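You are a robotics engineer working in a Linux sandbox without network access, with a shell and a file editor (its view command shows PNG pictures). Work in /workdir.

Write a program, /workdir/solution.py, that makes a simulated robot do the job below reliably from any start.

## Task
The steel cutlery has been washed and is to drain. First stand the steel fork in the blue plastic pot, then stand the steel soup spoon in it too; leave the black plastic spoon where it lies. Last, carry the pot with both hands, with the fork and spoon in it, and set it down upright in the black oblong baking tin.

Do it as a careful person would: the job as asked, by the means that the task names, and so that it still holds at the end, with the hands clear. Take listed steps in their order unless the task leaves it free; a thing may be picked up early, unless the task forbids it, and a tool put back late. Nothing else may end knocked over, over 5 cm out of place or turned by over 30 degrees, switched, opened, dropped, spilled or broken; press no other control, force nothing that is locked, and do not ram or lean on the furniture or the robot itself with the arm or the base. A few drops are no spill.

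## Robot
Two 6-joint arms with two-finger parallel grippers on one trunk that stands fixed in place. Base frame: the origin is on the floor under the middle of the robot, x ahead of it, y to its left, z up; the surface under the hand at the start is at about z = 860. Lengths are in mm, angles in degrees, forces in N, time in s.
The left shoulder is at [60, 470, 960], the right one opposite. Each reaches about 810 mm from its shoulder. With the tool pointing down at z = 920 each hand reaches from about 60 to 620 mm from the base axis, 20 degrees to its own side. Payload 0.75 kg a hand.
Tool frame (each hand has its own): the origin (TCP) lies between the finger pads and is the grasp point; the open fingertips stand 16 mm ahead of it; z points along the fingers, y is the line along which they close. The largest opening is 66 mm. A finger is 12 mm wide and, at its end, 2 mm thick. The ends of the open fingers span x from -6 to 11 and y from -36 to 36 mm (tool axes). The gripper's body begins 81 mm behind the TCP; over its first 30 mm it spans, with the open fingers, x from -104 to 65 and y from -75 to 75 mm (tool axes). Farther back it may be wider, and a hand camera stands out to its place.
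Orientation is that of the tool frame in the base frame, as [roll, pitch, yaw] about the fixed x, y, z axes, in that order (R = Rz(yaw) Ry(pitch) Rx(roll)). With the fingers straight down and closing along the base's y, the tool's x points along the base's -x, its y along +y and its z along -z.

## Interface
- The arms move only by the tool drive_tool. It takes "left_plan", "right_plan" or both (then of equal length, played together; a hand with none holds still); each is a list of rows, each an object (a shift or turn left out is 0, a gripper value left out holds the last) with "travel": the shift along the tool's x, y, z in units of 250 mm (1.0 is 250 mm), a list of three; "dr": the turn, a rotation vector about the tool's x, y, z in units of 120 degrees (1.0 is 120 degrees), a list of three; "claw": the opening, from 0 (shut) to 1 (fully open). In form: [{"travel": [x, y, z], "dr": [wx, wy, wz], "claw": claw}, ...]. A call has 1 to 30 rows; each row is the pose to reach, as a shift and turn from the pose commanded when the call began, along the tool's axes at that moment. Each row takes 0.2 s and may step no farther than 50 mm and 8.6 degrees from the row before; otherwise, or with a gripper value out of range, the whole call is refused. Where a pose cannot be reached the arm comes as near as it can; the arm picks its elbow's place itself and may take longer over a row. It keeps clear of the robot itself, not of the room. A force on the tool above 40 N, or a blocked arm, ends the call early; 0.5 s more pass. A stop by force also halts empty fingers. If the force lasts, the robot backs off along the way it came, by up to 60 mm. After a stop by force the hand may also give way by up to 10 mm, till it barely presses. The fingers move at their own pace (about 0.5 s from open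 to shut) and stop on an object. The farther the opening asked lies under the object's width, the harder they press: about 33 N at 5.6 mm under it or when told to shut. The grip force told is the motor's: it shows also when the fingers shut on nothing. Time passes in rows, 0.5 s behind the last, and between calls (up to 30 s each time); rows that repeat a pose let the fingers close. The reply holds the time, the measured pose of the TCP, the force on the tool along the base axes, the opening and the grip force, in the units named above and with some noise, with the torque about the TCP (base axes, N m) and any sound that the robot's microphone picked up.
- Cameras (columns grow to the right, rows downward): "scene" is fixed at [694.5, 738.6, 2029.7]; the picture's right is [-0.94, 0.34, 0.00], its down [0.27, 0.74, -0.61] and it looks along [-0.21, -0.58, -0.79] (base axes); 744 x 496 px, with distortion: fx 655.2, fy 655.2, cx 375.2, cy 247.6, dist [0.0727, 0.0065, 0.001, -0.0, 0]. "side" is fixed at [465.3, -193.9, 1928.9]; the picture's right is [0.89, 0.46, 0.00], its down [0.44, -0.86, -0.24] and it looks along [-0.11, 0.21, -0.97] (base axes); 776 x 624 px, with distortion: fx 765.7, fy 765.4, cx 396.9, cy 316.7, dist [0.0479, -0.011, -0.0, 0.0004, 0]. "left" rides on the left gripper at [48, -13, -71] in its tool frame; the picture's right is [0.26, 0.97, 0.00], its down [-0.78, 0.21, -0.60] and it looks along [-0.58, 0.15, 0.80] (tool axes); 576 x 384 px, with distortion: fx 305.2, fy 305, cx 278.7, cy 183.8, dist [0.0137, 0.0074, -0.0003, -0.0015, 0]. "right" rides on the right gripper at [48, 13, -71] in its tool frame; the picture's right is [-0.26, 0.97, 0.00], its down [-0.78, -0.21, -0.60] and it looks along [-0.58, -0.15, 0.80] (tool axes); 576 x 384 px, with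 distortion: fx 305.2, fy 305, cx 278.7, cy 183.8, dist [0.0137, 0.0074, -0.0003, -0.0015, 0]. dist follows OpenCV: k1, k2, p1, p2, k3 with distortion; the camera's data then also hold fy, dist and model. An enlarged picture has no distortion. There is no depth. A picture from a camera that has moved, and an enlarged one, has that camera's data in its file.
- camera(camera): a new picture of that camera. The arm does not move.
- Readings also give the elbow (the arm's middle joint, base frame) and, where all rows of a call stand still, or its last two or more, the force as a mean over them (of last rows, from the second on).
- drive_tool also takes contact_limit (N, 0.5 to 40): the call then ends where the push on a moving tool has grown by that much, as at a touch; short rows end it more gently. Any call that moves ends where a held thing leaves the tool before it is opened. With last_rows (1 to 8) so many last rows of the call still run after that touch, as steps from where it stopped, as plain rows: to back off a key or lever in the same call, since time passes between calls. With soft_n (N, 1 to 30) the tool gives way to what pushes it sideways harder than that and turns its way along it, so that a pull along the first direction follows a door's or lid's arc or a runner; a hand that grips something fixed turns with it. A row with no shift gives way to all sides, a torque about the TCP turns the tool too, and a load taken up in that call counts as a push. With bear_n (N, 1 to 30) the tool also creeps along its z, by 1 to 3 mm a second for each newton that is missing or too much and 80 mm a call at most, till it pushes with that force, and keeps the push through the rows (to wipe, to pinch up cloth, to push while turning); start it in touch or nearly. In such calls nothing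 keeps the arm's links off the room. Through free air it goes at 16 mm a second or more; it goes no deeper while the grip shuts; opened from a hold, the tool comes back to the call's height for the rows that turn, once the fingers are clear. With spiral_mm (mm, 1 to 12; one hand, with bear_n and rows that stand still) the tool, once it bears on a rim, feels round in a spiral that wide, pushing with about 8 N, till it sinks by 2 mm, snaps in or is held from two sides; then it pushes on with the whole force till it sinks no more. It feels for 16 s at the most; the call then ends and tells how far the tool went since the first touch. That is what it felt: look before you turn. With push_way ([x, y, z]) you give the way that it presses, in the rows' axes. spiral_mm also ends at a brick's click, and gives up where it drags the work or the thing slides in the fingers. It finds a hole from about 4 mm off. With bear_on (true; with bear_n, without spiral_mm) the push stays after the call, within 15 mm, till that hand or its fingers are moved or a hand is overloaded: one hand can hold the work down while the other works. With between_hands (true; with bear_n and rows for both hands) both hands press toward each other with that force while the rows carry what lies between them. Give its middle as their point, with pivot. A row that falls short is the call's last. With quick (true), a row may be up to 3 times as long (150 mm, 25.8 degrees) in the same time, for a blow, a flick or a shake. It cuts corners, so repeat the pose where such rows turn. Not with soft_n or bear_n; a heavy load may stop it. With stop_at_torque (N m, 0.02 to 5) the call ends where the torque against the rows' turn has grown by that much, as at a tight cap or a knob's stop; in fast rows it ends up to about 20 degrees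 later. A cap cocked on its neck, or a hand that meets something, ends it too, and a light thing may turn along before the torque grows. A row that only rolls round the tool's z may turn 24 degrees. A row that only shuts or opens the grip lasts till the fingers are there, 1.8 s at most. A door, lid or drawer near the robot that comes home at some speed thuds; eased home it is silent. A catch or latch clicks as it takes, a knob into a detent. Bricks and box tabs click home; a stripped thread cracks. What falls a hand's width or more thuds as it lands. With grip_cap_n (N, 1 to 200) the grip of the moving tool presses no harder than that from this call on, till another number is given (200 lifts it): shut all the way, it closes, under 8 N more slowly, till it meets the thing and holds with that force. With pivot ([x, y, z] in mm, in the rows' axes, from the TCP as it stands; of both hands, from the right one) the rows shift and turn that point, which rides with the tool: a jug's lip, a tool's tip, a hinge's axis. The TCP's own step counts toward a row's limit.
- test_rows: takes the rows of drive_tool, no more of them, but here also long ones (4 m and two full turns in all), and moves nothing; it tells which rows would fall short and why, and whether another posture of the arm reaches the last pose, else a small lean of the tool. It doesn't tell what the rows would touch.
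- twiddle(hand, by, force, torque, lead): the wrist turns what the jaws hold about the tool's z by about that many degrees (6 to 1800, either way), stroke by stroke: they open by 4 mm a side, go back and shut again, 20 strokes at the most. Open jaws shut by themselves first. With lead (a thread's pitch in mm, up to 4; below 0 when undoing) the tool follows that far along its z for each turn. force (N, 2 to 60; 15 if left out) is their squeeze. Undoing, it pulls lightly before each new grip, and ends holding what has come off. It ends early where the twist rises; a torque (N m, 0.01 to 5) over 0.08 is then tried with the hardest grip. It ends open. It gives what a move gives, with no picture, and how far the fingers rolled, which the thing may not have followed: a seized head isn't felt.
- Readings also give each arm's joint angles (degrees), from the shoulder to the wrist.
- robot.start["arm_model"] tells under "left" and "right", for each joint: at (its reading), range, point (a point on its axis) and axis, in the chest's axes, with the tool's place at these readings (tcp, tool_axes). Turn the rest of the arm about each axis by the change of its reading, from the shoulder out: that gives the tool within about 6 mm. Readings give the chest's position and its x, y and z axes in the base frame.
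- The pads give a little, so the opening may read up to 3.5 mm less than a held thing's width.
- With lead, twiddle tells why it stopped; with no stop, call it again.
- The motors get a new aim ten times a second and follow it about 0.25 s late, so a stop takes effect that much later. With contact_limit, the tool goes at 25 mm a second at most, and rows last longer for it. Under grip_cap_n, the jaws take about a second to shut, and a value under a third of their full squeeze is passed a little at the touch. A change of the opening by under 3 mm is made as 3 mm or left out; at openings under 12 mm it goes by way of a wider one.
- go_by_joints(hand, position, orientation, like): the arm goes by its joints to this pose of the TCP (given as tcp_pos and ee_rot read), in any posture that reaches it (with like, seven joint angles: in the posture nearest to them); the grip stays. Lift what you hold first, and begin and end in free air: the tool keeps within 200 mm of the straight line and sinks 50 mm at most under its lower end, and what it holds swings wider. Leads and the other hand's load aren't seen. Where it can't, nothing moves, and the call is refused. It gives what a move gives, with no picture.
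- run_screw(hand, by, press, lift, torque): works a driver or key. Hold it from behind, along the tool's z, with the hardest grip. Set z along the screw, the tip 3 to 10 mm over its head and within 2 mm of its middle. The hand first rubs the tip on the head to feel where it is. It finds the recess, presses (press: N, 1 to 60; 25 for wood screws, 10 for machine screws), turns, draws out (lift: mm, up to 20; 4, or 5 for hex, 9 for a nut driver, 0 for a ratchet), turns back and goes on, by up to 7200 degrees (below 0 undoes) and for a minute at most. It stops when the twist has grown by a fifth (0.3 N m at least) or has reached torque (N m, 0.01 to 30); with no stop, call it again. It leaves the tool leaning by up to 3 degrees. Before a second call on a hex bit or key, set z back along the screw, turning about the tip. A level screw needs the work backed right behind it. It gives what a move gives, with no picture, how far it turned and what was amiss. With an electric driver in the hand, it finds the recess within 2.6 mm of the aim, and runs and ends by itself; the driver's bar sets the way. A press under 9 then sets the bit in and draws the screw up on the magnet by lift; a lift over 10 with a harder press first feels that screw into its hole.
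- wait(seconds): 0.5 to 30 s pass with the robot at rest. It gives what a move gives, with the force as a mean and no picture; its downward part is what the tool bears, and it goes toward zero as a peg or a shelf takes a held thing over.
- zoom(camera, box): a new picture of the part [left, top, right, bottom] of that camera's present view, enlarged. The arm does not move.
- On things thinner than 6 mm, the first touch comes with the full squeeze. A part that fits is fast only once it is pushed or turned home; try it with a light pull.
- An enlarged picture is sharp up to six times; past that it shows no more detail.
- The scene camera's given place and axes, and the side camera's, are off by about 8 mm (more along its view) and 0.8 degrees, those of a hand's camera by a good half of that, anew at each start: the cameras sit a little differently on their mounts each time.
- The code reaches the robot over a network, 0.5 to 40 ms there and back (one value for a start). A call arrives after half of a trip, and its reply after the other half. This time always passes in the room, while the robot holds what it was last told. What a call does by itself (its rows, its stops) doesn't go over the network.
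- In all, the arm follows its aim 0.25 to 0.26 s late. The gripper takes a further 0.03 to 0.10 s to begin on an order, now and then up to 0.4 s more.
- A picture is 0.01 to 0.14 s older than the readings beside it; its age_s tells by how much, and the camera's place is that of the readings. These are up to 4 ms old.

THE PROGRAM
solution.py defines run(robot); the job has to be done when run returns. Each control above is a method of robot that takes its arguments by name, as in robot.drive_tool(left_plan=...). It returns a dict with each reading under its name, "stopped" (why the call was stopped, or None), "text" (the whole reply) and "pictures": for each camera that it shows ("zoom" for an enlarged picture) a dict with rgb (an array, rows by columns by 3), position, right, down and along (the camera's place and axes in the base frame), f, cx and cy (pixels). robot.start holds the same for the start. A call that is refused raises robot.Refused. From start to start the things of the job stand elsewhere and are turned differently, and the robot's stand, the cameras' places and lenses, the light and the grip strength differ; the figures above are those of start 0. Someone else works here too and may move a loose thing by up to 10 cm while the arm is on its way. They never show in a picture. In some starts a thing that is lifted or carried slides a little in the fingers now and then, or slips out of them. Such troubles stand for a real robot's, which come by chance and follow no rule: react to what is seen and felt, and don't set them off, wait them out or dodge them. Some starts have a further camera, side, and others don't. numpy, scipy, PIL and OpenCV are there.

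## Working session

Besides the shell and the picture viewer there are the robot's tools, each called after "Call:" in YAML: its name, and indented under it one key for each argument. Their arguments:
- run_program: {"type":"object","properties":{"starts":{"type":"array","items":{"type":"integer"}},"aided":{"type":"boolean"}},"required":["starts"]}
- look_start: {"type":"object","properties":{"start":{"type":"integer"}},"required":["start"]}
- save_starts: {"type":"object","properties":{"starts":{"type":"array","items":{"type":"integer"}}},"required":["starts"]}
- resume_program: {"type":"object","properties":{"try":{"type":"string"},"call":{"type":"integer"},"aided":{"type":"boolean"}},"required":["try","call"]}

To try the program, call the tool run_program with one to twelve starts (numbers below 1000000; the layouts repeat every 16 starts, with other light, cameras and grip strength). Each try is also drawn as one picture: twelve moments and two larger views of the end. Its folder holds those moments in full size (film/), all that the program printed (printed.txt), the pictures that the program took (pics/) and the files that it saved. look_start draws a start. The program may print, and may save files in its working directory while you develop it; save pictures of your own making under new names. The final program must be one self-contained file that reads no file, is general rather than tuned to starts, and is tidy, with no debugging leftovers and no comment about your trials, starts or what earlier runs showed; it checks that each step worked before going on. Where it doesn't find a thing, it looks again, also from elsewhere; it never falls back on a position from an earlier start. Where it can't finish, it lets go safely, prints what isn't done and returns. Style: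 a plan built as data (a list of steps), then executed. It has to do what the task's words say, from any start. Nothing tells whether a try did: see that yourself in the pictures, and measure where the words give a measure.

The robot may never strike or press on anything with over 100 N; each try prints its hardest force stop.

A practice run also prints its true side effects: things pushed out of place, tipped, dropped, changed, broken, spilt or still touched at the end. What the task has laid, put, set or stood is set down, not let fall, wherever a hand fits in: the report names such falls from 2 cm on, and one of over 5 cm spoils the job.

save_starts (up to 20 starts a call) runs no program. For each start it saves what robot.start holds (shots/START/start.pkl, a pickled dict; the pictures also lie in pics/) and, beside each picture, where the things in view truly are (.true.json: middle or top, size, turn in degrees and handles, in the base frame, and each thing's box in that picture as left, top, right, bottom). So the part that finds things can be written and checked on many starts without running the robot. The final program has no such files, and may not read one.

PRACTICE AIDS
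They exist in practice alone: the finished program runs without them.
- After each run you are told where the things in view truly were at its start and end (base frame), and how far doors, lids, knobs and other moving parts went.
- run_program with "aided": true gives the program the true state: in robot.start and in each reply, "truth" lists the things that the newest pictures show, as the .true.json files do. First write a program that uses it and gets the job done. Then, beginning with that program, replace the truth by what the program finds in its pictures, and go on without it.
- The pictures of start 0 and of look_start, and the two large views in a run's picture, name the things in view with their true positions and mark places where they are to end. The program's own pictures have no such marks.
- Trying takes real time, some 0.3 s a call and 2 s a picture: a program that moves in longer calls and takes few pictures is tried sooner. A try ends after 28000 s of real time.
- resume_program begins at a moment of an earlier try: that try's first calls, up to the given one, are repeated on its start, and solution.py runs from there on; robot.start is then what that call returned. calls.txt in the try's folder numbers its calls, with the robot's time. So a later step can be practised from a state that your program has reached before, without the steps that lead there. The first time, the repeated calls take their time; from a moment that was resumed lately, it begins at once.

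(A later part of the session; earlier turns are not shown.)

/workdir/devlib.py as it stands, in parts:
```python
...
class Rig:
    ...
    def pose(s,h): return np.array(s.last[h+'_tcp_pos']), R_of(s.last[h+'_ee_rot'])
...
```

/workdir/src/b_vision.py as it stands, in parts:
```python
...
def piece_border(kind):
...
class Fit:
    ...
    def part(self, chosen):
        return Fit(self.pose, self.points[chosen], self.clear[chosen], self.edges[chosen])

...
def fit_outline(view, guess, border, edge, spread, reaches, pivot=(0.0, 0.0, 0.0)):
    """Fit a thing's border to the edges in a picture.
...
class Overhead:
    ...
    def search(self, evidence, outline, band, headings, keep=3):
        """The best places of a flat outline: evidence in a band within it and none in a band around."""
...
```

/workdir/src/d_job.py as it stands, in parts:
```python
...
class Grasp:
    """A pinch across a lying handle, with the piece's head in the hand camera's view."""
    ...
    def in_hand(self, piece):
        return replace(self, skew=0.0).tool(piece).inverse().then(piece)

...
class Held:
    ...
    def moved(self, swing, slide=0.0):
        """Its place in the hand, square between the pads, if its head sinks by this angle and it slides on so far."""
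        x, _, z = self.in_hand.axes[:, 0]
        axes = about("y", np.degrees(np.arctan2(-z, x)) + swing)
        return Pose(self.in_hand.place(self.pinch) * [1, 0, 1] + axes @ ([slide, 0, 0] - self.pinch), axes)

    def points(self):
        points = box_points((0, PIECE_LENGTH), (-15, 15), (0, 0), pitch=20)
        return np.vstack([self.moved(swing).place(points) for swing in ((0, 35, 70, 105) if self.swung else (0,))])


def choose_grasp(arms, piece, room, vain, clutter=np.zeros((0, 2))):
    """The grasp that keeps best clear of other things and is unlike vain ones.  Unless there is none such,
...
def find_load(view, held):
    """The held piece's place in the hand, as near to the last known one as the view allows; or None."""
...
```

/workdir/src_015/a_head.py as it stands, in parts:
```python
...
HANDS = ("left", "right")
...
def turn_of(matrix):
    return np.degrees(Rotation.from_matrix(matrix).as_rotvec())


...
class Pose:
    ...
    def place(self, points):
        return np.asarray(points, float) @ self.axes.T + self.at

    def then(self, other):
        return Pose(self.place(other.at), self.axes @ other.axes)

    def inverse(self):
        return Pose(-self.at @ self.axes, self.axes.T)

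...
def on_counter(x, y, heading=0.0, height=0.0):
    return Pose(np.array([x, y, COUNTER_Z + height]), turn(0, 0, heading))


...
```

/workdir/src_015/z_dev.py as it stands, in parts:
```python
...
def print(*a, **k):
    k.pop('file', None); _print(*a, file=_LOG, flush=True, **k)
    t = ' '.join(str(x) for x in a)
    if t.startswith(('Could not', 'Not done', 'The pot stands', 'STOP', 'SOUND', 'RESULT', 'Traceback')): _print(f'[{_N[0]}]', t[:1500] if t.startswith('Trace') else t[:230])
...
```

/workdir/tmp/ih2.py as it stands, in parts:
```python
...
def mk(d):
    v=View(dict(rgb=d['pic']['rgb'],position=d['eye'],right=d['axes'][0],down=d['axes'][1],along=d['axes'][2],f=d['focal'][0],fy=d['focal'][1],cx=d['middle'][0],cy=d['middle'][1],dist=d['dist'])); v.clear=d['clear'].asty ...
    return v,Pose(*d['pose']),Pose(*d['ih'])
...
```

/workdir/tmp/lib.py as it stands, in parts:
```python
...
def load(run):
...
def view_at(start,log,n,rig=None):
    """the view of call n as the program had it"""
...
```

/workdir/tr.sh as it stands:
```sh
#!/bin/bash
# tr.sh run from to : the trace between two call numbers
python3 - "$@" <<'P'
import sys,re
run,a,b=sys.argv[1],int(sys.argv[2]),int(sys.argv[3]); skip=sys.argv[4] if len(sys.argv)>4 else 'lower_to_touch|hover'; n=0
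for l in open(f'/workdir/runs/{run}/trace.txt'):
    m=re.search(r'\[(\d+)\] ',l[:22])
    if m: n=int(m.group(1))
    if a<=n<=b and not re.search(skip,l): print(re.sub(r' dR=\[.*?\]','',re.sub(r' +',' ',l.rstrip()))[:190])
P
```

```bash
cd /workdir && ./tr.sh 016_start12 18 200 'lower_to_touch|hover|best_of (find|home)|find_pot|travel<park' | cut -c1-150
```

```text
[19] t=25.7 move<_move2<pick_up l n=5 p=[295. 285.3 887.9] d=[1.1 0.1 0.9] F=[1.1, -0.2, 6.9] gap=27.0 g=0.1
[34] t=40.9 grip<pick_up<pick_up l n=7 p=[294.6 284.7 876.9] d=[ 0.7 -0.5 0.4] F=[5.9, -0.7, 12.2] gap=11.8 g=29.3
STOP time: 43.2 | left_tcp_pos: [293.3, 285.1, 938.7] | left_ee_rot: [179.9, 10.1, 90.7] | left_contact_force: [4.2, -1.5, 3.1] | left_wrist_torque: [
[35] t=43.2 move<_move2<pick_up l n=8 p=[293.3 285.1 938.7] d=[-0.2 -0.1 -0.4] F=[4.2, -1.5, 3.1] gap=0.0 g=22.8
Could not pick up the fork: stopped in row 7 (left hand): the held thing left the tool; the commanded pose is now the measured one.
== stand the fork in the pot
[36] t=45.2 grip<stand_in_pot l n=7 p=[293.4 285. 939.1] d=[-0.1 -0.2 0. ] F=[-0.1, 0.4, -5.0] gap=0.0 g=22.7
Could not stand the fork in the pot: the fork is not in the hand.
== pick up the fork
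[37] t=47.1 move<_move2<rise l n=7 p=[ 293.9 284.5 1063.1] d=[ 0.4 -0.7 3.1] F=[0.8, -1.5, -8.5] gap=0.0 g=22.6
 TRUTH [40] fork ([294.0, 234.0, 863.0], -91.0, 1) [857.0, 868.0]
 [42] recognise ['fork'] -> None
 [43] recognise ['fork'] -> <[302.1 332.3 862.5] h-92 t1.3>
 [43] survey [] -> {pot: <[387.4 181. 859.9] h-0 t0.0>, tin: <[636.3 206. 860. ] h97 t0.0>, fork: <[302.1 332.3 862.5] h-92 t1.3>}
 [43] choose_grasp [] -> Grasp(left s42 a10)
[44] t=57.2 travel<home_in<pick_up l n=20 p=[ 303.1 362.7 1023. ] d=[-0.1 0.5 0.4] F=[-10.1, 1.9, -4.3] gap=65.5 g=0.0
 [45] recognise ['fork'] -> <[297.5 334.4 873.1] h-90 t1.5>
 [45] choose_grasp [] -> Grasp(left s42 a10)
[48] t=60.0 move<_move2<settle l n=9 p=[298.1 343.5 930.8] d=[ 0.7 -0.1 1.5] F=[0.6, -0.7, 7.2] gap=35.5 g=0.0
[52] t=62.5 move<_move2<settle l n=7 p=[296. 291.3 898.9] d=[ 0.6 -0. 0.2] F=[-9.0, 6.8, 0.5] gap=35.5 g=0.0
[54] t=64.6 move<_move2<pick_up l n=5 p=[294.6 288.7 889.4] d=[ 1.4 -0.7 1.5] F=[1.7, 0.8, 6.5] gap=26.4 g=0.1
[68] t=78.8 grip<pick_up<pick_up l n=7 p=[293.3 289.3 876.9] d=[ 0.1 -0.1 0.5] F=[-1.9, 3.7, 7.3] gap=11.8 g=29.3
[69] t=81.0 move<_move2<pick_up l n=8 p=[292.3 289. 945.2] d=[-0.9 -0.4 -1.2] F=[1.8, -1.6, -10.3] gap=11.8 g=28.7
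[70] t=83.7 move<_move2<pick_up l n=11 p=[ 292.9 289.4 1046. ] d=[-0.3 0. -0.4] F=[1.6, -0.9, -9.1] gap=11.8 g=28.9
[71] t=85.6 grip<pick_up l n=7 p=[ 292.7 289.6 1046.8] d=[-0.5 0.2 0.4] F=[2.2, -2.5, -6.8] gap=12.3 g=0.8
[72] t=87.5 grip<pick_up l n=7 p=[ 292.8 289.5 1047.5] d=[-0.4 0.1 1.1] F=[2.2, -1.7, -6.6] gap=12.3 g=0.6
[73] t=89.4 grip<pick_up l n=7 p=[ 293. 289.5 1048. ] d=[-0.2 0.1 1.6] F=[4.3, -3.6, -4.2] gap=11.4 g=28.3
INJECTED 11.4
 TRUTH [74] fork ([293.0, 295.0, 962.0], -93.0, 85) [867.0, 1057.0]
== stand the fork in the pot
[75] t=91.4 grip<stand_in_pot l n=7 p=[ 293.1 289.2 1048.2] d=[-0.1 -0.2 1.8] F=[4.7, -3.5, -3.0] gap=11.4 g=29.4
[76] t=92.5 move<_move2<rise l n=3 p=[ 292.5 289.5 1059.3] d=[-0.7 0.1 -0.7] F=[0.7, -1.0, -8.7] gap=11.4 g=28.8
 TRUTH [77] fork ([292.0, 295.0, 974.0], -94.0, 85) [879.0, 1069.0]
Could not stand the fork in the pot: the fork has swung in the fingers.
== stand the fork in the pot
[78] t=94.8 grip<stand_in_pot l n=7 p=[ 292.8 289.5 1060.1] d=[-0.4 0.1 0.1] F=[2.1, -1.7, -7.4] gap=11.2 g=28.8
[79] t=96.3 move<_move2<rise l n=5 p=[ 292.8 289.3 1114.5] d=[-0.4 -0.1 -0.5] F=[-8.6, 6.0, -10.7] gap=11.2 g=29.4
 TRUTH [82] fork ([301.0, 359.0, 1047.0], 114.0, 95) [952.0, 1142.0]
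 [83] survey [] -> {pot: <[378.2 181.7 860. ] h-0 t0.0>, tin: <[631.7 203.8 860. ] h97 t0.0>}
[84] t=107.3 travel<lay_down<stand_in_pot l n=30 p=[ 400.2 299.8 1123.8] d=[-6.3 5.6 13.2] F=[0.7, 0.4, 5.0] gap=10.3 g=29.1
[85] t=108.6 travel<lay_down<stand_in_pot l n=4 p=[ 405.7 293.7 1110.6] d=[-0.8 -0.5 -0. ] F=[0.7, -0.5, 5.8] gap=10.3 g=28.9
[86] t=110.5 move<_move2<lay_down l n=7 p=[ 406.5 293.4 1041.2] d=[ 0. -0.8 0.6] F=[0.8, -0.3, 5.6] gap=10.3 g=28.8
 TRUTH [87] fork ([439.0, 310.0, 963.0], 24.0, 55) [883.0, 1043.0]
[88] t=112.0 move<_move2<lay_down l n=5 p=[ 366.5 279.4 1024.4] d=[ 0.3 -0.1 -1.4] F=[10.5, -11.4, 0.0] gap=10.3 g=28.5
 TRUTH [89] fork ([399.0, 296.0, 946.0], 24.0, 55) [866.0, 1026.0]
[90] t=113.6 move<_move2<lay_down l n=5 p=[ 331.9 266.5 1003. ] d=[ 0.3 -0.5 0.7] F=[5.6, -5.4, 2.0] gap=10.3 g=29.5
 TRUTH [91] fork ([371.0, 286.0, 930.0], 25.0, 49) [855.0, 1004.0]
STOP time: 115.4 | left_tcp_pos: [313.5, 259.4, 981.8] | left_ee_rot: [-179.4, 40.0, -159.7] | left_contact_force: [0.1, 1.5, 0.7] | left_wrist_torque
[92] t=115.4 move<_move2<lay_down l n=5 p=[313.5 259.4 981.8] d=[-0.2 -0.4 0.1] F=[0.1, 1.5, 0.7] gap=0.0 g=9.7
Could not stand the fork in the pot: stopped in row 4 (left hand): the held thing left the tool; the commanded pose is now the measured one.
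== stand the fork in the pot
[93] t=117.3 grip<stand_in_pot l n=7 p=[313.8 259.7 981.9] d=[ 0.1 -0.1 0.2] F=[-1.2, -0.6, -7.0] gap=0.0 g=9.7
Could not stand the fork in the pot: the fork is not in the hand.
== pick up the fork
[94] t=119.0 move<_move2<rise l n=6 p=[ 313.6 260.5 1063.1] d=[-0.1 0.7 3.1] F=[3.2, -0.8, -9.0] gap=0.0 g=9.5
 TRUTH [97] fork ([346.0, 285.0, 864.0], 20.0, 180) [860.0, 867.0]
 [99] recognise ['fork'] -> None
 [100] recognise ['fork'] -> <[254.2 258.2 864.7] h20 t1.8>
 [100] survey [] -> {pot: <[378.2 181.8 860. ] h-0 t0.0>, tin: <[631.7 203.8 860. ] h97 t0.0>, fork: <[254.2 258.2 864.7] h20 t1.8>}
 [100] choose_grasp [] -> Grasp(left s42 a20)
[101] t=133.6 travel<home_in<pick_up l n=22 p=[ 225.1 247.4 1025.6] d=[-0.9 -0.7 0.3] F=[-8.1, 8.6, -3.6] gap=65.9 g=0.0
 [102] recognise ['fork'] -> <[256.3 254.1 866.5] h21 t0.2>
 [102] choose_grasp [] -> Grasp(left s35 a20)
[105] t=136.7 move<_move2<settle l n=9 p=[242.3 247.6 924.8] d=[ 1.1 -0.7 1. ] F=[1.0, -0.4, 7.8] gap=35.9 g=0.2
[109] t=139.2 move<_move2<settle l n=6 p=[287.5 262.8 895.7] d=[ 0.4 -1.5 0.8] F=[-0.1, -1.8, 6.6] gap=35.9 g=0.0
[111] t=141.2 move<_move2<pick_up l n=5 p=[287.6 263.3 884.1] d=[ 0.9 -0.8 1. ] F=[1.4, -0.3, 7.7] gap=27.0 g=0.1
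[122] t=152.8 grip<pick_up<pick_up l n=7 p=[286.5 263. 878.8] d=[-0.2 -1.1 0.3] F=[-2.3, 3.6, 4.8] gap=12.2 g=29.1
[123] t=154.9 move<_move2<pick_up l n=8 p=[286.4 263.8 947.3] d=[-0.3 -0.3 -1.2] F=[0.7, -1.0, -9.8] gap=12.2 g=29.0
STOP time: 156.7 | left_tcp_pos: [286.6, 263.8, 977.8] | left_ee_rot: [-179.9, 20.2, -158.9] | left_contact_force: [1.0, -0.5, 2.2] | left_wrist_torqu
[124] t=156.7 move<_move2<pick_up l n=5 p=[286.6 263.8 977.8] d=[0.1 0. 0.1] F=[1.0, -0.5, 2.2] gap=0.0 g=23.3
Could not pick up the fork: stopped in row 5 (left hand): the held thing left the tool; the commanded pose is now the measured one.
== stand the fork in the pot
[125] t=158.7 grip<stand_in_pot l n=7 p=[287. 263.5 978.9] d=[ 0.5 -0.3 1.2] F=[-0.9, 1.7, -6.8] gap=0.0 g=23.2
Could not stand the fork in the pot: the fork is not in the hand.
== pick up the fork
[126] t=160.4 move<_move2<rise l n=6 p=[ 285.8 263.7 1063.2] d=[-0.7 -0.1 3.2] F=[2.5, -2.2, -8.7] gap=0.0 g=22.3
 TRUTH [129] fork ([322.0, 274.0, 864.0], 22.0, 180) [860.0, 867.0]
 [131] recognise ['fork'] -> <[231.2 245. 864.6] h21 t2.1>
 [131] survey [] -> {pot: <[378.2 181.8 860. ] h-0 t0.0>, tin: <[631.8 203.7 860. ] h97 t0.0>, fork: <[231.2 245. 864.6] h21 t2.1>}
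 [131] choose_grasp [] -> Grasp(left s42 a10)
[132] t=173.3 travel<home_in<pick_up l n=22 p=[ 203.9 233.1 1025.3] d=[ 0.6 -0.9 0.1] F=[-5.9, 6.8, -2.6] gap=65.7 g=0.0
 [133] recognise ['fork'] -> <[233.8 241. 866.2] h23 t0.3>
 [133] choose_grasp [] -> Grasp(left s42 a10)
[136] t=176.1 move<_move2<settle l n=9 p=[225.5 236.8 924. ] d=[ 0.2 -0.6 0.4] F=[0.6, 2.6, 3.9] gap=35.7 g=0.0
[140] t=178.4 move<_move2<settle l n=6 p=[274.4 254.5 894.8] d=[ 0.3 -1. 0.2] F=[-5.7, 5.4, 2.3] gap=35.7 g=0.0
[142] t=180.5 move<_move2<pick_up l n=5 p=[273.6 254. 884.5] d=[ 0.9 -1.1 1.1] F=[2.3, -1.3, 7.0] gap=26.8 g=0.0
[153] t=192.0 grip<pick_up<pick_up l n=7 p=[272.6 254.4 877.4] d=[-0.1 -0.7 0.2] F=[-3.0, 2.2, 5.2] gap=11.8 g=28.7
STOP time: 194.5 | left_tcp_pos: [272.0, 255.4, 946.7] | left_ee_rot: [179.9, 9.9, -157.5] | left_contact_force: [2.5, -2.0, 2.5] | left_wrist_torque:
[154] t=194.5 move<_move2<pick_up l n=8 p=[272. 255.4 946.7] d=[ 0. -0.3 0.1] F=[2.5, -2.0, 2.5] gap=0.0 g=22.5
Could not pick up the fork: stopped in row 8 (left hand): the held thing left the tool; the commanded pose is now the measured one.
== stand the fork in the pot
[155] t=196.4 grip<stand_in_pot l n=7 p=[272. 255. 947.1] d=[ 0. -0.7 0.5] F=[3.0, -1.3, -5.6] gap=0.0 g=23.2
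Could not stand the fork in the pot: the fork is not in the hand.
== pick up the fork
[156] t=198.3 move<_move2<rise l n=7 p=[ 271.3 255.3 1063.4] d=[-0.7 -0.4 3.4] F=[-0.3, -2.1, -8.2] gap=0.0 g=22.5
 TRUTH [159] fork ([311.0, 272.0, 864.0], 20.0, 180) [860.0, 867.0]
 [161] recognise ['fork'] -> None
 [162] recognise ['fork'] -> <[218.7 246.1 864.2] h19 t1.9>
 [162] survey [] -> {pot: <[378.2 181.8 860. ] h-0 t0.0>, tin: <[631.8 203.8 860. ] h97 t0.0>, fork: <[218.7 246.1 864.2] h19 t1.9>}
 [162] choose_grasp [] -> Grasp(left s42 a10)
[163] t=211.5 travel<home_in<pick_up l n=22 p=[ 190.5 235.6 1024.4] d=[ 0. -0.6 -0.4] F=[-6.1, 8.8, -4.7] gap=65.9 g=0.2
 [164] recognise ['fork'] -> <[221.7 241.6 866.9] h21 t0.2>
 [164] choose_grasp [] -> Grasp(left s42 a10)
[167] t=214.4 move<_move2<settle l n=9 p=[213. 237.6 924.3] d=[-0.1 -0.7 0.2] F=[0.8, 3.1, 4.5] gap=35.9 g=0.0
[171] t=216.7 move<_move2<settle l n=6 p=[260.9 253.5 896.4] d=[-0.5 -1.3 1.8] F=[-1.4, -0.4, 6.3] gap=35.9 g=0.2
[172] t=217.8 move<_move2<settle l n=3 p=[261.9 255.1 893.7] d=[-0. -1. 1.] F=[-0.8, -0.3, 5.5] gap=35.9 g=0.1
[174] t=219.9 move<_move2<pick_up l n=5 p=[262. 253.3 883.9] d=[ 0.6 -1.3 1.3] F=[1.6, -0.2, 7.2] gap=27.0 g=0.1
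[187] t=233.3 grip<pick_up<pick_up l n=7 p=[261.4 253.9 877.2] d=[ 0. -0.7 0.8] F=[-1.9, 2.0, 7.2] gap=11.8 g=29.1
[188] t=235.4 move<_move2<pick_up l n=8 p=[260.3 254.6 945.3] d=[-1.1 -0. -1.1] F=[2.1, -1.3, -10.5] gap=11.8 g=28.9
== stand the fork in the pot
[189] t=237.4 grip<stand_in_pot l n=7 p=[260.5 254.1 946.4] d=[-0.9 -0.5 -0. ] F=[2.5, -2.3, -9.1] gap=11.8 g=28.7
[190] t=239.3 move<_move2<rise l n=7 p=[ 260.2 254.1 1058. ] d=[-1.2 -0.5 -2. ] F=[1.0, -1.7, -8.9] gap=11.6 g=29.5
 TRUTH [191] fork ([308.0, 271.0, 1040.0], 19.0, 176) [1030.0, 1051.0]
 [191] pot_lookout [] -> <[ 303.5 121.6 1167.1] h-0 t149.0>
[192] t=246.5 travel<stand_in_pot l n=30 p=[ 301.8 144.2 1149.3] d=[ -1.7 22.6 -17.8] F=[-5.0, 14.3, -11.1] gap=11.6 g=28.5
[193] t=249.4 travel<stand_in_pot l n=12 p=[ 302.8 122. 1166.8] d=[-0.7 0.4 -0.3] F=[-5.4, 15.8, -11.9] gap=11.6 g=29.1
 TRUTH [194] fork ([274.0, 124.0, 1120.0], 178.0, 136) [1052.0, 1189.0]
 [194] best_of pot_near 0.74/1.00 0.74/1.00 0.74/1.00 [] -> <[381.9 173.7 861.1] h-0 t0.8>
 [194] pot_mismatch [] -> 0.00
[195] t=252.3 move<_move2<settle l n=9 p=[ 407.3 174.9 1141.5] d=[-0.2 -0.8 -1.8] F=[6.2, -15.2, 4.3] gap=11.6 g=29.1
 TRUTH [196] fork ([406.0, 177.0, 1086.0], 175.0, 107) [994.0, 1178.0]
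 [196] pot_by_rim [] -> <[381. 172.3 863.9] h-0 t0.1>
 [196] pot_mismatch [] -> 0.00
[197] t=254.9 move<_move2<settle l n=7 p=[ 404. 173. 1100.] d=[ 0.4 -0.8 0.1] F=[0.4, -0.5, 6.0] gap=11.6 g=29.1
 TRUTH [198] fork ([403.0, 175.0, 1045.0], 177.0, 106) [952.0, 1137.0]
 [198] pot_by_rim [] -> <[380.9 172.7 863.6] h0 t0.0>
 [198] pot_mismatch [] -> 0.00
[199] t=258.0 move<_move2<stand_in_pot l n=10 p=[ 404.3 173.5 1028.7] d=[-0.4 -1.1 -0.4] F=[-0.5, -1.3, 5.4] gap=11.6 g=28.7
```

```bash
cd /workdir && cat > solution.py <<'E'
import numpy as np
from scipy.spatial.transform import Rotation
def run(robot):
    r = robot.start
    R = Rotation.from_euler('xyz', r['left_ee_rot'], degrees=True).as_matrix()
    up = R.T @ [0, 0, 1.0]
    for i in range(14):
        r = robot.drive_tool(left_plan=[{"travel": (up * 9 / 250).tolist(), "claw": 0.0}])
        p = robot.camera(camera='left')
        t = [x for x in p['truth'] if x['name'] == 'fork']
        print(i, r['time'], r['left_tcp_pos'], r['left_finger_gap'], r['left_gripper_force'], r['stopped'], [(x['centre'], x['tilt'], x['foot_top_z']) for x in t])
E
sed -n 30,37p runs/016_start12/calls.txt | cut -c1-150
```

```text
30 36.0 s drive_tool
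31 36.9 s drive_tool
32 37.9 s drive_tool
33 38.8 s drive_tool
34 40.9 s drive_tool
35 43.2 s drive_tool
36 45.2 s drive_tool
37 47.1 s drive_tool
```

Call:
resume_program:
  try: "016_start12"
  call: 34
  aided: true

```text
start 12: the program ran to its end; ended at 52 s after 28 calls; force stops 0; side effects: none; picture: runs/017_start12/film.png
truly, at the start (base frame, mm): fork middle [294.0, 230.0, 863.0], turned -90.0 degrees; cutlery pot middle [381.0, 177.0, 918.0], turned -123.0 degrees; soup spoon middle [271.0, -64.0, 863.0], turned -112.0 degrees; pie tin middle [632.0, 204.0, 877.0], turned -82.0 degrees; salad spoon middle [324.0, 400.0, 863.0], turned -90.0 degrees
truly, at the end (base frame, mm): fork middle [288.0, 236.0, 863.0], turned -90.0 degrees; cutlery pot middle [381.0, 177.0, 918.0], turned -123.0 degrees; soup spoon middle [271.0, -64.0, 863.0], turned -112.0 degrees; pie tin middle [632.0, 204.0, 877.0], turned -82.0 degrees; salad spoon middle [324.0, 400.0, 863.0], turned -90.0 degrees; cutlery drawer middle [403.0, 497.0, 708.0], slid to 0.0 (shut 0.0, open 351.0); drinking bottle middle [600.0, 560.0, 977.0], turned -90.0 degrees; utensil drawer middle [404.0, -13.0, 708.0], slid to 0.0 (shut 0.0, open 351.0)
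truly, parts that move: cutlery drawer slides from 0 (shut) to 351 (open) mm: 0 at the start, 0 to 0 on the way, 0 at the end; utensil drawer slides from 0 (shut) to 351 (open) mm: 0 at the start, 0 to 0 on the way, 0 at the end
0 41.6 [291.4, 286.3, 876.9] 11.8 29.4 None [([291.0, 232.0, 863.0], 1, [857.0, 868.0])]
1 42.3 [289.4, 287.9, 883.0] 11.8 29.4 None [([289.0, 233.0, 869.0], 2, [863.0, 874.0])]
2 43.1 [289.5, 287.6, 891.7] 11.8 29.4 None [([289.0, 233.0, 877.0], 2, [872.0, 882.0])]
3 44.6 [289.3, 287.6, 901.7] 0.0 22.6 stopped in row 1 (left hand): the held thing left the tool; the commanded pose is now the measured one [([288.0, 236.0, 863.0], 1, [857.0, 868.0])]
4 45.3 [286.5, 289.5, 902.9] 0.0 23.1 None [([288.0, 236.0, 863.0], 1, [857.0, 868.0])]
5 46.0 [286.9, 289.3, 911.6] 0.0 22.7 None [([288.0, 236.0, 863.0], 1, [857.0, 868.0])]
6 46.8 [286.9, 289.2, 920.8] 0.0 23.2 None [([288.0, 236.0, 863.0], 1, [857.0, 868.0])]
7 47.5 [287.8, 288.4, 929.8] 0.0 22.7 None [([288.0, 236.0, 863.0], 1, [857.0, 868.0])]
8 48.2 [288.3, 288.1, 938.3] 0.0 22.3 None [([288.0, 236.0, 863.0], 1, [857.0, 868.0])]
9 49.0 [289.2, 287.4, 947.9] 0.0 22.9 None [([288.0, 236.0, 863.0], 1, [857.0, 868.0])]
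10 49.7 [289.0, 287.8, 956.3] 0.0 22.3 None [([288.0, 236.0, 863.0], 1, [857.0, 868.0])]
11 50.4 [289.3, 287.2, 965.6] 0.0 22.8 None [([288.0, 236.0, 863.0], 1, [857.0, 868.0])]
12 51.2 [290.5, 286.6, 974.7] 0.0 22.5 None [([288.0, 236.0, 863.0], 1, [857.0, 868.0])]
13 51.9 [290.7, 286.5, 983.2] 0.0 22.9 None [([288.0, 236.0, 863.0], 1, [857.0, 868.0])]
```

```bash
cd /workdir && for r in 016_start0 016_start12; do echo $r; ./tr.sh $r 1 450 'lower_to_touch|hover|best_of|find_pot|travel<park|home_in|settle|recognise|survey|mismatch|rim|cutlery pot|pie tin|salad' | grep -E 'TRUTH|INJ|Could|lay_down|Grasp' | sed -E 's/ d=\[[^]]*\]//' | cut -c1-130 | head -125 | tail -n +8; done | head -170
```

```text
016_start0
 TRUTH [47] fork ([316.0, 326.0, 867.0], -117.0, 5) [859.0, 874.0]
Could not stand the fork in the pot: the fork lies beside the pot.
 [55] choose_grasp [] -> Grasp(left s42 a10)
 [57] choose_grasp [] -> Grasp(left s28 a10)
INJECTED 12.7
 TRUTH [94] fork ([322.0, 344.0, 920.0], -117.0, 41) [855.0, 985.0]
 TRUTH [97] fork ([320.0, 344.0, 1000.0], -118.0, 41) [936.0, 1065.0]
Could not stand the fork in the pot: the fork has swung in the fingers.
 TRUTH [102] fork ([325.0, 303.0, 1064.0], -68.0, 50) [988.0, 1140.0]
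[104] t=134.5 travel<lay_down<stand_in_pot l n=25 p=[ 558.5 300.7 1125.5] F=[-8.9, 4.4, -2.5] gap=12.7 g=32.9
[105] t=136.4 move<_move2<lay_down l n=7 p=[ 557.9 300.9 1053.7] F=[0.4, -2.1, 6.9] gap=12.7 g=33.3
 TRUTH [106] fork ([631.0, 299.0, 1028.0], -1.0, 11) [1007.0, 1049.0]
[107] t=138.2 move<_move2<lay_down l n=6 p=[ 512.1 300. 1035.6] F=[16.4, -7.3, 2.5] gap=12.7 g=32.8
 TRUTH [108] fork ([585.0, 298.0, 1011.0], -1.0, 11) [989.0, 1032.0]
[109] t=139.7 move<_move2<lay_down l n=5 p=[ 473.2 300.4 1010.6] F=[13.6, -8.6, 1.6] gap=12.7 g=33.0
 TRUTH [110] fork ([546.0, 298.0, 985.0], -1.0, 11) [964.0, 1007.0]
[111] t=141.3 move<_move2<lay_down l n=5 p=[440.9 298.8 977.6] F=[12.6, -7.9, 0.4] gap=12.7 g=33.5
 TRUTH [112] fork ([514.0, 296.0, 952.0], -1.0, 11) [931.0, 974.0]
[113] t=142.8 move<_move2<lay_down l n=5 p=[423.6 298.5 940. ] F=[1.4, -0.5, 7.4] gap=12.7 g=32.8
 TRUTH [114] fork ([497.0, 296.0, 915.0], -1.0, 10) [894.0, 936.0]
[115] t=144.4 move<_move2<lay_down l n=5 p=[416.4 297.3 900. ] F=[0.3, -1.8, 6.2] gap=12.7 g=33.1
 TRUTH [116] fork ([490.0, 295.0, 876.0], -1.0, 9) [858.0, 895.0]
[134] t=163.2 grip<lay_down<stand_in_pot l n=7 p=[417.4 296.8 878.4] F=[-0.3, 1.8, 1.4] gap=35.6 g=0.0
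Could not stand the fork in the pot: this grip on the fork will not do.
 TRUTH [138] fork ([492.0, 294.0, 863.0], -1.0, 1) [857.0, 868.0]
 [140] choose_grasp [] -> Grasp(left s42 a10)
 [142] choose_grasp [] -> Grasp(left s42 a10)
 TRUTH [170] fork ([492.0, 295.0, 1043.0], -1.0, 1) [1038.0, 1049.0]
 TRUTH [173] fork ([257.0, 166.0, 1130.0], 180.0, 28) [1082.0, 1178.0]
 TRUTH [175] fork ([403.0, 57.0, 1088.0], 177.0, 72) [996.0, 1180.0]
 TRUTH [177] fork ([397.0, 53.0, 1038.0], 175.0, 72) [946.0, 1130.0]
 TRUTH [194] fork ([397.0, 58.0, 954.0], 177.0, 73) [862.0, 1046.0]
 TRUTH [201] fork ([392.0, 58.0, 941.0], 176.0, 57) [860.0, 1023.0]
 [210] choose_grasp [] -> Grasp(right s42 a0)
 [213] choose_grasp [] -> Grasp(right s42 a0)
INJECTED 11.5
 TRUTH [247] soup spoon ([373.0, -112.0, 940.0], -95.0, 59) [856.0, 1025.0]
 TRUTH [250] soup spoon ([373.0, -111.0, 994.0], -95.0, 60) [910.0, 1079.0]
Could not stand the spoon in the pot: the spoon has swung in the fingers.
 TRUTH [257] soup spoon ([323.0, -325.0, 1063.0], 58.0, 61) [978.0, 1149.0]
[259] t=329.3 travel<lay_down<stand_in_pot r n=30 p=[ 372.9 -359.6 1108.5] F=[-2.4, -2.9, 1.2] gap=11.5 g=32.7
[260] t=330.9 travel<lay_down<stand_in_pot r n=5 p=[ 375.4 -360. 1110.2] F=[-2.9, -3.4, 3.0] gap=11.5 g=33.3
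[261] t=332.8 move<_move2<lay_down r n=7 p=[ 373.1 -359.7 1041.5] F=[-0.2, 1.3, 6.9] gap=11.5 g=33.3
 TRUTH [262] soup spoon ([406.0, -405.0, 1008.0], -60.0, 19) [973.0, 1043.0]
[263] t=334.3 move<_move2<lay_down r n=5 p=[ 352.8 -325.1 1026.1] F=[-8.1, -11.3, -6.0] gap=11.5 g=33.1
 TRUTH [264] soup spoon ([385.0, -369.0, 992.0], -60.0, 19) [956.0, 1027.0]
[265] t=335.9 move<_move2<lay_down r n=5 p=[ 335.1 -292. 1001.9] F=[-7.0, -11.8, -3.7] gap=11.5 g=32.9
 TRUTH [266] soup spoon ([368.0, -335.0, 967.0], -60.0, 19) [931.0, 1002.0]
[267] t=337.4 move<_move2<lay_down r n=5 p=[ 320.9 -265.5 972.3] F=[2.1, 2.1, 6.1] gap=11.5 g=33.1
 TRUTH [268] soup spoon ([354.0, -308.0, 936.0], -59.0, 20) [900.0, 972.0]
[269] t=339.0 move<_move2<lay_down r n=5 p=[ 311.4 -250.5 937. ] F=[1.6, 2.5, 5.4] gap=11.5 g=32.7
 TRUTH [270] soup spoon ([344.0, -292.0, 900.0], -59.0, 20) [864.0, 937.0]
[271] t=340.6 move<_move2<lay_down r n=5 p=[ 310.1 -244. 898.7] F=[0.5, 1.9, 6.2] gap=11.5 g=32.9
 TRUTH [272] soup spoon ([344.0, -289.0, 874.0], -60.0, 8) [857.0, 890.0]
[288] t=356.7 grip<lay_down<stand_in_pot r n=7 p=[ 312.2 -244.1 877.8] F=[2.9, 5.5, 10.7] gap=35.0 g=0.0
Could not stand the spoon in the pot: this grip on the spoon will not do.
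 TRUTH [292] soup spoon ([345.0, -290.0, 863.0], -60.0, 1) [857.0, 868.0]
 [294] choose_grasp [] -> Grasp(right s42 a0)
 [296] choose_grasp [] -> Grasp(right s42 a0)
INJECTED 11.7
 TRUTH [329] soup spoon ([341.0, -286.0, 899.0], -59.0, 26) [853.0, 945.0]
 TRUTH [332] soup spoon ([339.0, -288.0, 1016.0], -60.0, 26) [971.0, 1062.0]
 TRUTH [336] soup spoon ([268.0, 45.0, 1100.0], -142.0, 64) [1012.0, 1187.0]
Could not stand the spoon in the pot: the right hand cannot reach that far.
 TRUTH [338] soup spoon ([268.0, 46.0, 1100.0], -142.0, 64) [1013.0, 1187.0]
 TRUTH [342] soup spoon ([331.0, -302.0, 1085.0], 63.0, 30) [1034.0, 1135.0]
[344] t=449.3 travel<lay_down<stand_in_pot r n=30 p=[ 373.3 -360.7 1109.7] F=[-0.8, -0.8, 3.9] gap=11.7 g=33.2
[345] t=450.8 travel<lay_down<stand_in_pot r n=5 p=[ 375.7 -360.1 1111.3] F=[1.5, 1.3, 6.2] gap=11.7 g=32.7
[346] t=452.7 move<_move2<lay_down r n=7 p=[ 374. -360.1 1041.4] F=[-0.2, 0.1, 6.4] gap=11.7 g=33.5
 TRUTH [347] soup spoon ([407.0, -408.0, 1042.0], -61.0, 13) [1016.0, 1067.0]
[348] t=454.3 move<_move2<lay_down r n=5 p=[ 353.2 -324.6 1025.7] F=[-9.5, -11.3, -6.0] gap=11.7 g=33.2
 TRUTH [349] soup spoon ([387.0, -372.0, 1025.0], -61.0, 13) [999.0, 1051.0]
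[350] t=455.9 move<_move2<lay_down r n=5 p=[ 335.5 -292.2 1002.1] F=[-6.4, -12.2, -3.1] gap=11.7 g=33.1
 TRUTH [351] soup spoon ([369.0, -339.0, 1001.0], -61.0, 13) [975.0, 1027.0]
[352] t=457.4 move<_move2<lay_down r n=5 p=[ 320. -266.3 972. ] F=[0.3, 1.6, 5.3] gap=11.7 g=32.8
 TRUTH [353] soup spoon ([354.0, -313.0, 970.0], -61.0, 13) [945.0, 995.0]
[354] t=459.0 move<_move2<lay_down r n=5 p=[ 312. -251.9 936.3] F=[1.9, 3.3, 6.0] gap=11.7 g=33.0
 TRUTH [355] soup spoon ([346.0, -298.0, 934.0], -61.0, 13) [909.0, 959.0]
[356] t=460.5 move<_move2<lay_down r n=5 p=[ 310.3 -246.7 899.4] F=[1.5, 2.0, 6.1] gap=11.7 g=32.7
 TRUTH [357] soup spoon ([344.0, -292.0, 896.0], -61.0, 12) [871.0, 920.0]
[374] t=477.5 grip<lay_down<stand_in_pot r n=7 p=[ 314.3 -243.1 878.1] F=[0.8, -2.1, 11.6] gap=35.0 g=0.1
Could not stand the spoon in the pot: this grip on the spoon will not do.
 TRUTH [378] soup spoon ([346.0, -291.0, 863.0], -59.0, 1) [857.0, 868.0]
 [380] choose_grasp [] -> Grasp(right s42 a0)
 [382] choose_grasp [] -> Grasp(right s42 a0)
 TRUTH [412] soup spoon ([345.0, -292.0, 1043.0], -61.0, 2) [1036.0, 1049.0]
 TRUTH [416] soup spoon ([297.0, -126.0, 1127.0], -152.0, 29) [1078.0, 1176.0]
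 TRUTH [418] soup spoon ([380.0, 82.0, 1084.0], -153.0, 72) [992.0, 1176.0]
 TRUTH [420] soup spoon ([392.0, 70.0, 1035.0], -153.0, 72) [943.0, 1127.0]
 TRUTH [433] fork ([390.0, 60.0, 943.0], 168.0, 72) [857.0, 1029.0]
 TRUTH [433] soup spoon ([377.0, 61.0, 953.0], -154.0, 72) [861.0, 1045.0]
 TRUTH [440] fork ([392.0, 61.0, 942.0], 169.0, 62) [858.0, 1027.0]
 TRUTH [440] soup spoon ([385.0, 65.0, 944.0], -154.0, 60) [860.0, 1029.0]
016_start12
 [43] choose_grasp [] -> Grasp(left s42 a10)
 [45] choose_grasp [] -> Grasp(left s42 a10)
INJECTED 11.4
 TRUTH [74] fork ([293.0, 295.0, 962.0], -93.0, 85) [867.0, 1057.0]
 TRUTH [77] fork ([292.0, 295.0, 974.0], -94.0, 85) [879.0, 1069.0]
Could not stand the fork in the pot: the fork has swung in the fingers.
 TRUTH [82] fork ([301.0, 359.0, 1047.0], 114.0, 95) [952.0, 1142.0]
[84] t=107.3 travel<lay_down<stand_in_pot l n=30 p=[ 400.2 299.8 1123.8] F=[0.7, 0.4, 5.0] gap=10.3 g=29.1
[85] t=108.6 travel<lay_down<stand_in_pot l n=4 p=[ 405.7 293.7 1110.6] F=[0.7, -0.5, 5.8] gap=10.3 g=28.9
[86] t=110.5 move<_move2<lay_down l n=7 p=[ 406.5 293.4 1041.2] F=[0.8, -0.3, 5.6] gap=10.3 g=28.8
 TRUTH [87] fork ([439.0, 310.0, 963.0], 24.0, 55) [883.0, 1043.0]
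[88] t=112.0 move<_move2<lay_down l n=5 p=[ 366.5 279.4 1024.4] F=[10.5, -11.4, 0.0] gap=10.3 g=28.5
 TRUTH [89] fork ([399.0, 296.0, 946.0], 24.0, 55) [866.0, 1026.0]
[90] t=113.6 move<_move2<lay_down l n=5 p=[ 331.9 266.5 1003. ] F=[5.6, -5.4, 2.0] gap=10.3 g=29.5
 TRUTH [91] fork ([371.0, 286.0, 930.0], 25.0, 49) [855.0, 1004.0]
[92] t=115.4 move<_move2<lay_down l n=5 p=[313.5 259.4 981.8] F=[0.1, 1.5, 0.7] gap=0.0 g=9.7
Could not stand the fork in the pot: stopped in row 4 (left hand): the held thing left the tool; the commanded pose is now the mea
Could not stand the fork in the pot: the fork is not in the hand.
 TRUTH [97] fork ([346.0, 285.0, 864.0], 20.0, 180) [860.0, 867.0]
 [100] choose_grasp [] -> Grasp(left s42 a20)
 [102] choose_grasp [] -> Grasp(left s35 a20)
Could not pick up the fork: stopped in row 5 (left hand): the held thing left the tool; the commanded pose is now the measured one
Could not stand the fork in the pot: the fork is not in the hand.
 TRUTH [129] fork ([322.0, 274.0, 864.0], 22.0, 180) [860.0, 867.0]
 [131] choose_grasp [] -> Grasp(left s42 a10)
 [133] choose_grasp [] -> Grasp(left s42 a10)
Could not pick up the fork: stopped in row 8 (left hand): the held thing left the tool; the commanded pose is now the measured one
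Could not stand the fork in the pot: the fork is not in the hand.
 TRUTH [159] fork ([311.0, 272.0, 864.0], 20.0, 180) [860.0, 867.0]
 [162] choose_grasp [] -> Grasp(left s42 a10)
 [164] choose_grasp [] -> Grasp(left s42 a10)
 TRUTH [191] fork ([308.0, 271.0, 1040.0], 19.0, 176) [1030.0, 1051.0]
 TRUTH [194] fork ([274.0, 124.0, 1120.0], 178.0, 136) [1052.0, 1189.0]
 TRUTH [196] fork ([406.0, 177.0, 1086.0], 175.0, 107) [994.0, 1178.0]
 TRUTH [198] fork ([403.0, 175.0, 1045.0], 177.0, 106) [952.0, 1137.0]
 TRUTH [213] fork ([404.0, 176.0, 956.0], 176.0, 106) [864.0, 1049.0]
 TRUTH [220] fork ([397.0, 173.0, 944.0], 175.0, 125) [864.0, 1024.0]
 [229] choose_grasp [] -> Grasp(left s42 a10)
 [231] choose_grasp [] -> Grasp(left s42 a10)
INJECTED 11.8
 TRUTH [261] soup spoon ([283.0, -33.0, 939.0], -113.0, 59) [856.0, 1022.0]
 TRUTH [264] soup spoon ([283.0, -33.0, 964.0], -113.0, 59) [881.0, 1047.0]
Could not stand the spoon in the pot: the spoon has swung in the fingers.
 TRUTH [268] soup spoon ([313.0, 331.0, 1060.0], -70.0, 69) [970.0, 1151.0]
[270] t=347.6 travel<lay_down<stand_in_pot l n=30 p=[ 399.7 299.7 1123.4] F=[-0.4, 0.7, 5.4] gap=11.6 g=29.0
[271] t=349.0 travel<lay_down<stand_in_pot l n=4 p=[ 405.4 293.7 1110.5] F=[-1.8, 1.0, 4.0] gap=11.6 g=29.3
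[272] t=350.9 move<_move2<lay_down l n=7 p=[ 405.8 292.1 1042. ] F=[-1.0, 0.0, 5.3] gap=11.6 g=29.4
 TRUTH [273] soup spoon ([449.0, 308.0, 990.0], 19.0, 35) [933.0, 1047.0]
[274] t=352.4 move<_move2<lay_down l n=5 p=[ 366.5 279.1 1024.9] F=[10.1, -10.4, 0.4] gap=11.6 g=28.7
 TRUTH [275] soup spoon ([409.0, 296.0, 973.0], 20.0, 35) [915.0, 1030.0]
[276] t=354.0 move<_move2<lay_down l n=5 p=[ 332.1 266.5 1000.9] F=[6.2, -8.6, 0.5] gap=11.6 g=29.1
 TRUTH [277] soup spoon ([375.0, 283.0, 948.0], 20.0, 35) [891.0, 1006.0]
[278] t=355.5 move<_move2<lay_down l n=5 p=[305.3 256.9 972.5] F=[0.9, 0.3, 6.2] gap=11.6 g=29.0
 TRUTH [279] soup spoon ([348.0, 273.0, 920.0], 19.0, 35) [863.0, 978.0]
[280] t=357.1 move<_move2<lay_down l n=5 p=[288.2 250. 937.7] F=[-0.8, -0.2, 7.4] gap=11.6 g=29.0
 TRUTH [281] soup spoon ([336.0, 268.0, 895.0], 19.0, 23) [854.0, 936.0]
[282] t=358.6 move<_move2<lay_down l n=5 p=[282.4 247.1 899. ] F=[0.1, -1.3, 6.8] gap=11.4 g=28.9
 TRUTH [283] soup spoon ([336.0, 267.0, 872.0], 20.0, 6) [858.0, 886.0]
[297] t=373.6 grip<lay_down<stand_in_pot l n=7 p=[283.2 246.8 882.1] F=[-1.6, 0.7, -1.3] gap=36.5 g=0.0
Could not stand the spoon in the pot: this grip on the spoon will not do.
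 TRUTH [301] soup spoon ([338.0, 267.0, 863.0], 19.0, 1) [857.0, 868.0]
 [303] choose_grasp [] -> Grasp(left s42 a20)
 [305] choose_grasp [] -> Grasp(left s42 a20)
INJECTED 11.8
 TRUTH [333] soup spoon ([330.0, 265.0, 898.0], 19.0, 26) [854.0, 943.0]
 TRUTH [336] soup spoon ([330.0, 264.0, 1015.0], 19.0, 26) [971.0, 1060.0]
 TRUTH [339] soup spoon ([322.0, 212.0, 1110.0], -174.0, 76) [1017.0, 1204.0]
Could not stand the spoon in the pot: the spoon has swung in the fingers.
 TRUTH [343] soup spoon ([317.0, 321.0, 1072.0], -69.0, 55) [992.0, 1151.0]
[345] t=448.8 travel<lay_down<stand_in_pot l n=24 p=[ 343.9 -90.1 1117.5] F=[-10.7, 23.7, -11.4] gap=11.2 g=29.7
[346] t=450.7 move<_move2<lay_down l n=7 p=[ 344.1 -90.9 1045.1] F=[13.0, -25.5, 4.3] gap=11.2 g=29.1
 TRUTH [347] soup spoon ([370.0, -136.0, 1013.0], -61.0, 16) [984.0, 1043.0]
[348] t=452.2 move<_move2<lay_down l n=5 p=[ 323.5 -51.8 1029.3] F=[11.0, -19.3, 1.8] gap=11.2 g=29.5
 TRUTH [349] soup spoon ([349.0, -96.0, 995.0], -61.0, 19) [961.0, 1029.0]
[350] t=453.8 move<_move2<lay_down l n=5 p=[ 303.8 -17.7 1005.2] F=[8.9, -17.9, 0.4] gap=11.2 g=29.5
```

```bash
cd /workdir && cat > tmp/ih6.py <<'E'
import sys,re; sys.path.insert(0,'/workdir/tmp')
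from lib import *
data=[]
for run in ('016_start0','016_start12'):
    start,log=load(run); g=None;kind=None; gs={}
    for l in open(f'runs/{run}/trace.txt'):
        m=re.search(r'\[(\d+)\] choose_grasp.*Grasp\((\w+) s(\d+) a(-?\d+)',l)
        if m: gs[int(m.group(1))]=(m.group(2),int(m.group(3)),int(m.group(4)),kind)
        m=re.match(r'== pick up the (\w+)',l)
        if m: kind=m.group(1)
    for n,x in enumerate(log):
        if x and x[0]=='camera' and x[1]['camera'] in HANDS and 2<x[2][x[1]['camera']+'_finger_gap']<19:
            g=gs[max(k for k in gs if k<=n)]; v,rig=view_at(start,log,n); arm=rig.arms[g[0]]
            ih=Grasp(arm,g[1],g[2]).in_hand(on_counter(0,0)); p=arm.pose.then(ih)
            t=[y for y in x[2]['truth'] if y['name']==('fork' if g[3]=='fork' else 'soup spoon')]
            if not t: continue
            t=t[0]; sw=np.degrees(np.arctan2(*(p.inverse().place(t['centre'])-[g[1],0,0])[[2,0]]*[-1,1]))
            data.append(dict(run=run,n=n,kind=g[3],pic=dict(rgb=v.rgb.astype(np.uint8)),eye=v.eye,axes=v.axes,focal=v.focal,middle=v.middle,dist=v.dist,clear=v.clear>.5,pose=(arm.pose.at,arm.pose.axes),ih=(ih.at,ih.axes),g=g[:3],gap=arm.gap,true=sw,tilt=(t['tilt'],round(p.tilt))))
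pickle.dump(data,open('tmp/ih_b.pkl','wb'))
E
python3 tmp/ih6.py; cat > tmp/ih7.py <<'E'
import sys,re; sys.path.insert(0,'/workdir/tmp')
from ih2 import *
class A: pass
for d in pickle.load(open('tmp/ih_b.pkl','rb')):
    v,tool,ih=mk(d); arm=A(); arm.pose=tool; held=Held(d['kind'],arm,ih); r=find_load(v,held)
    o=''
    for sw in (0,7,14,21,28,35,42):
        f=max([fit_outline(v,tool.then(held.moved(sw,s)),piece_border(held.kind),any_edge,(6,.5,1,2,4,.8),(4,2.5,1.5),held.pinch) for s in (0,-10,10)],key=lambda f:f.support)
        o+=f' {turn_of(tool.then(ih).inverse().then(f.pose).axes)[1]:3.0f}:{f.support:.2f}/{f.part(f.points[:,0]>100).support:.2f}'
    print(d['run'][4:],d['n'],d['kind'],d['g'][2],f"true {d['true']:.0f}",d['tilt'],'->',r and round(turn_of(ih.inverse().then(r).axes)[1]),o)
E
python3 tmp/ih7.py
```

```text
Traceback (most recent call last):
  File "/workdir/tmp/ih6.py", line 12, in <module>
    if x and x[0]=='camera' and x[1]['camera'] in HANDS and 2<x[2][x[1]['camera']+'_finger_gap']<19:
                                                              ~~~~^^^^^^^^^^^^^^^^^^^^^^^^^^^^^^
KeyError: 'left_finger_gap'
Traceback (most recent call last):
  File "/workdir/tmp/ih7.py", line 4, in <module>
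    for d in pickle.load(open('tmp/ih_b.pkl','rb')):
                         ~~~~^^^^^^^^^^^^^^^^^^^^^
FileNotFoundError: [Errno 2] No such file or directory: 'tmp/ih_b.pkl'
```

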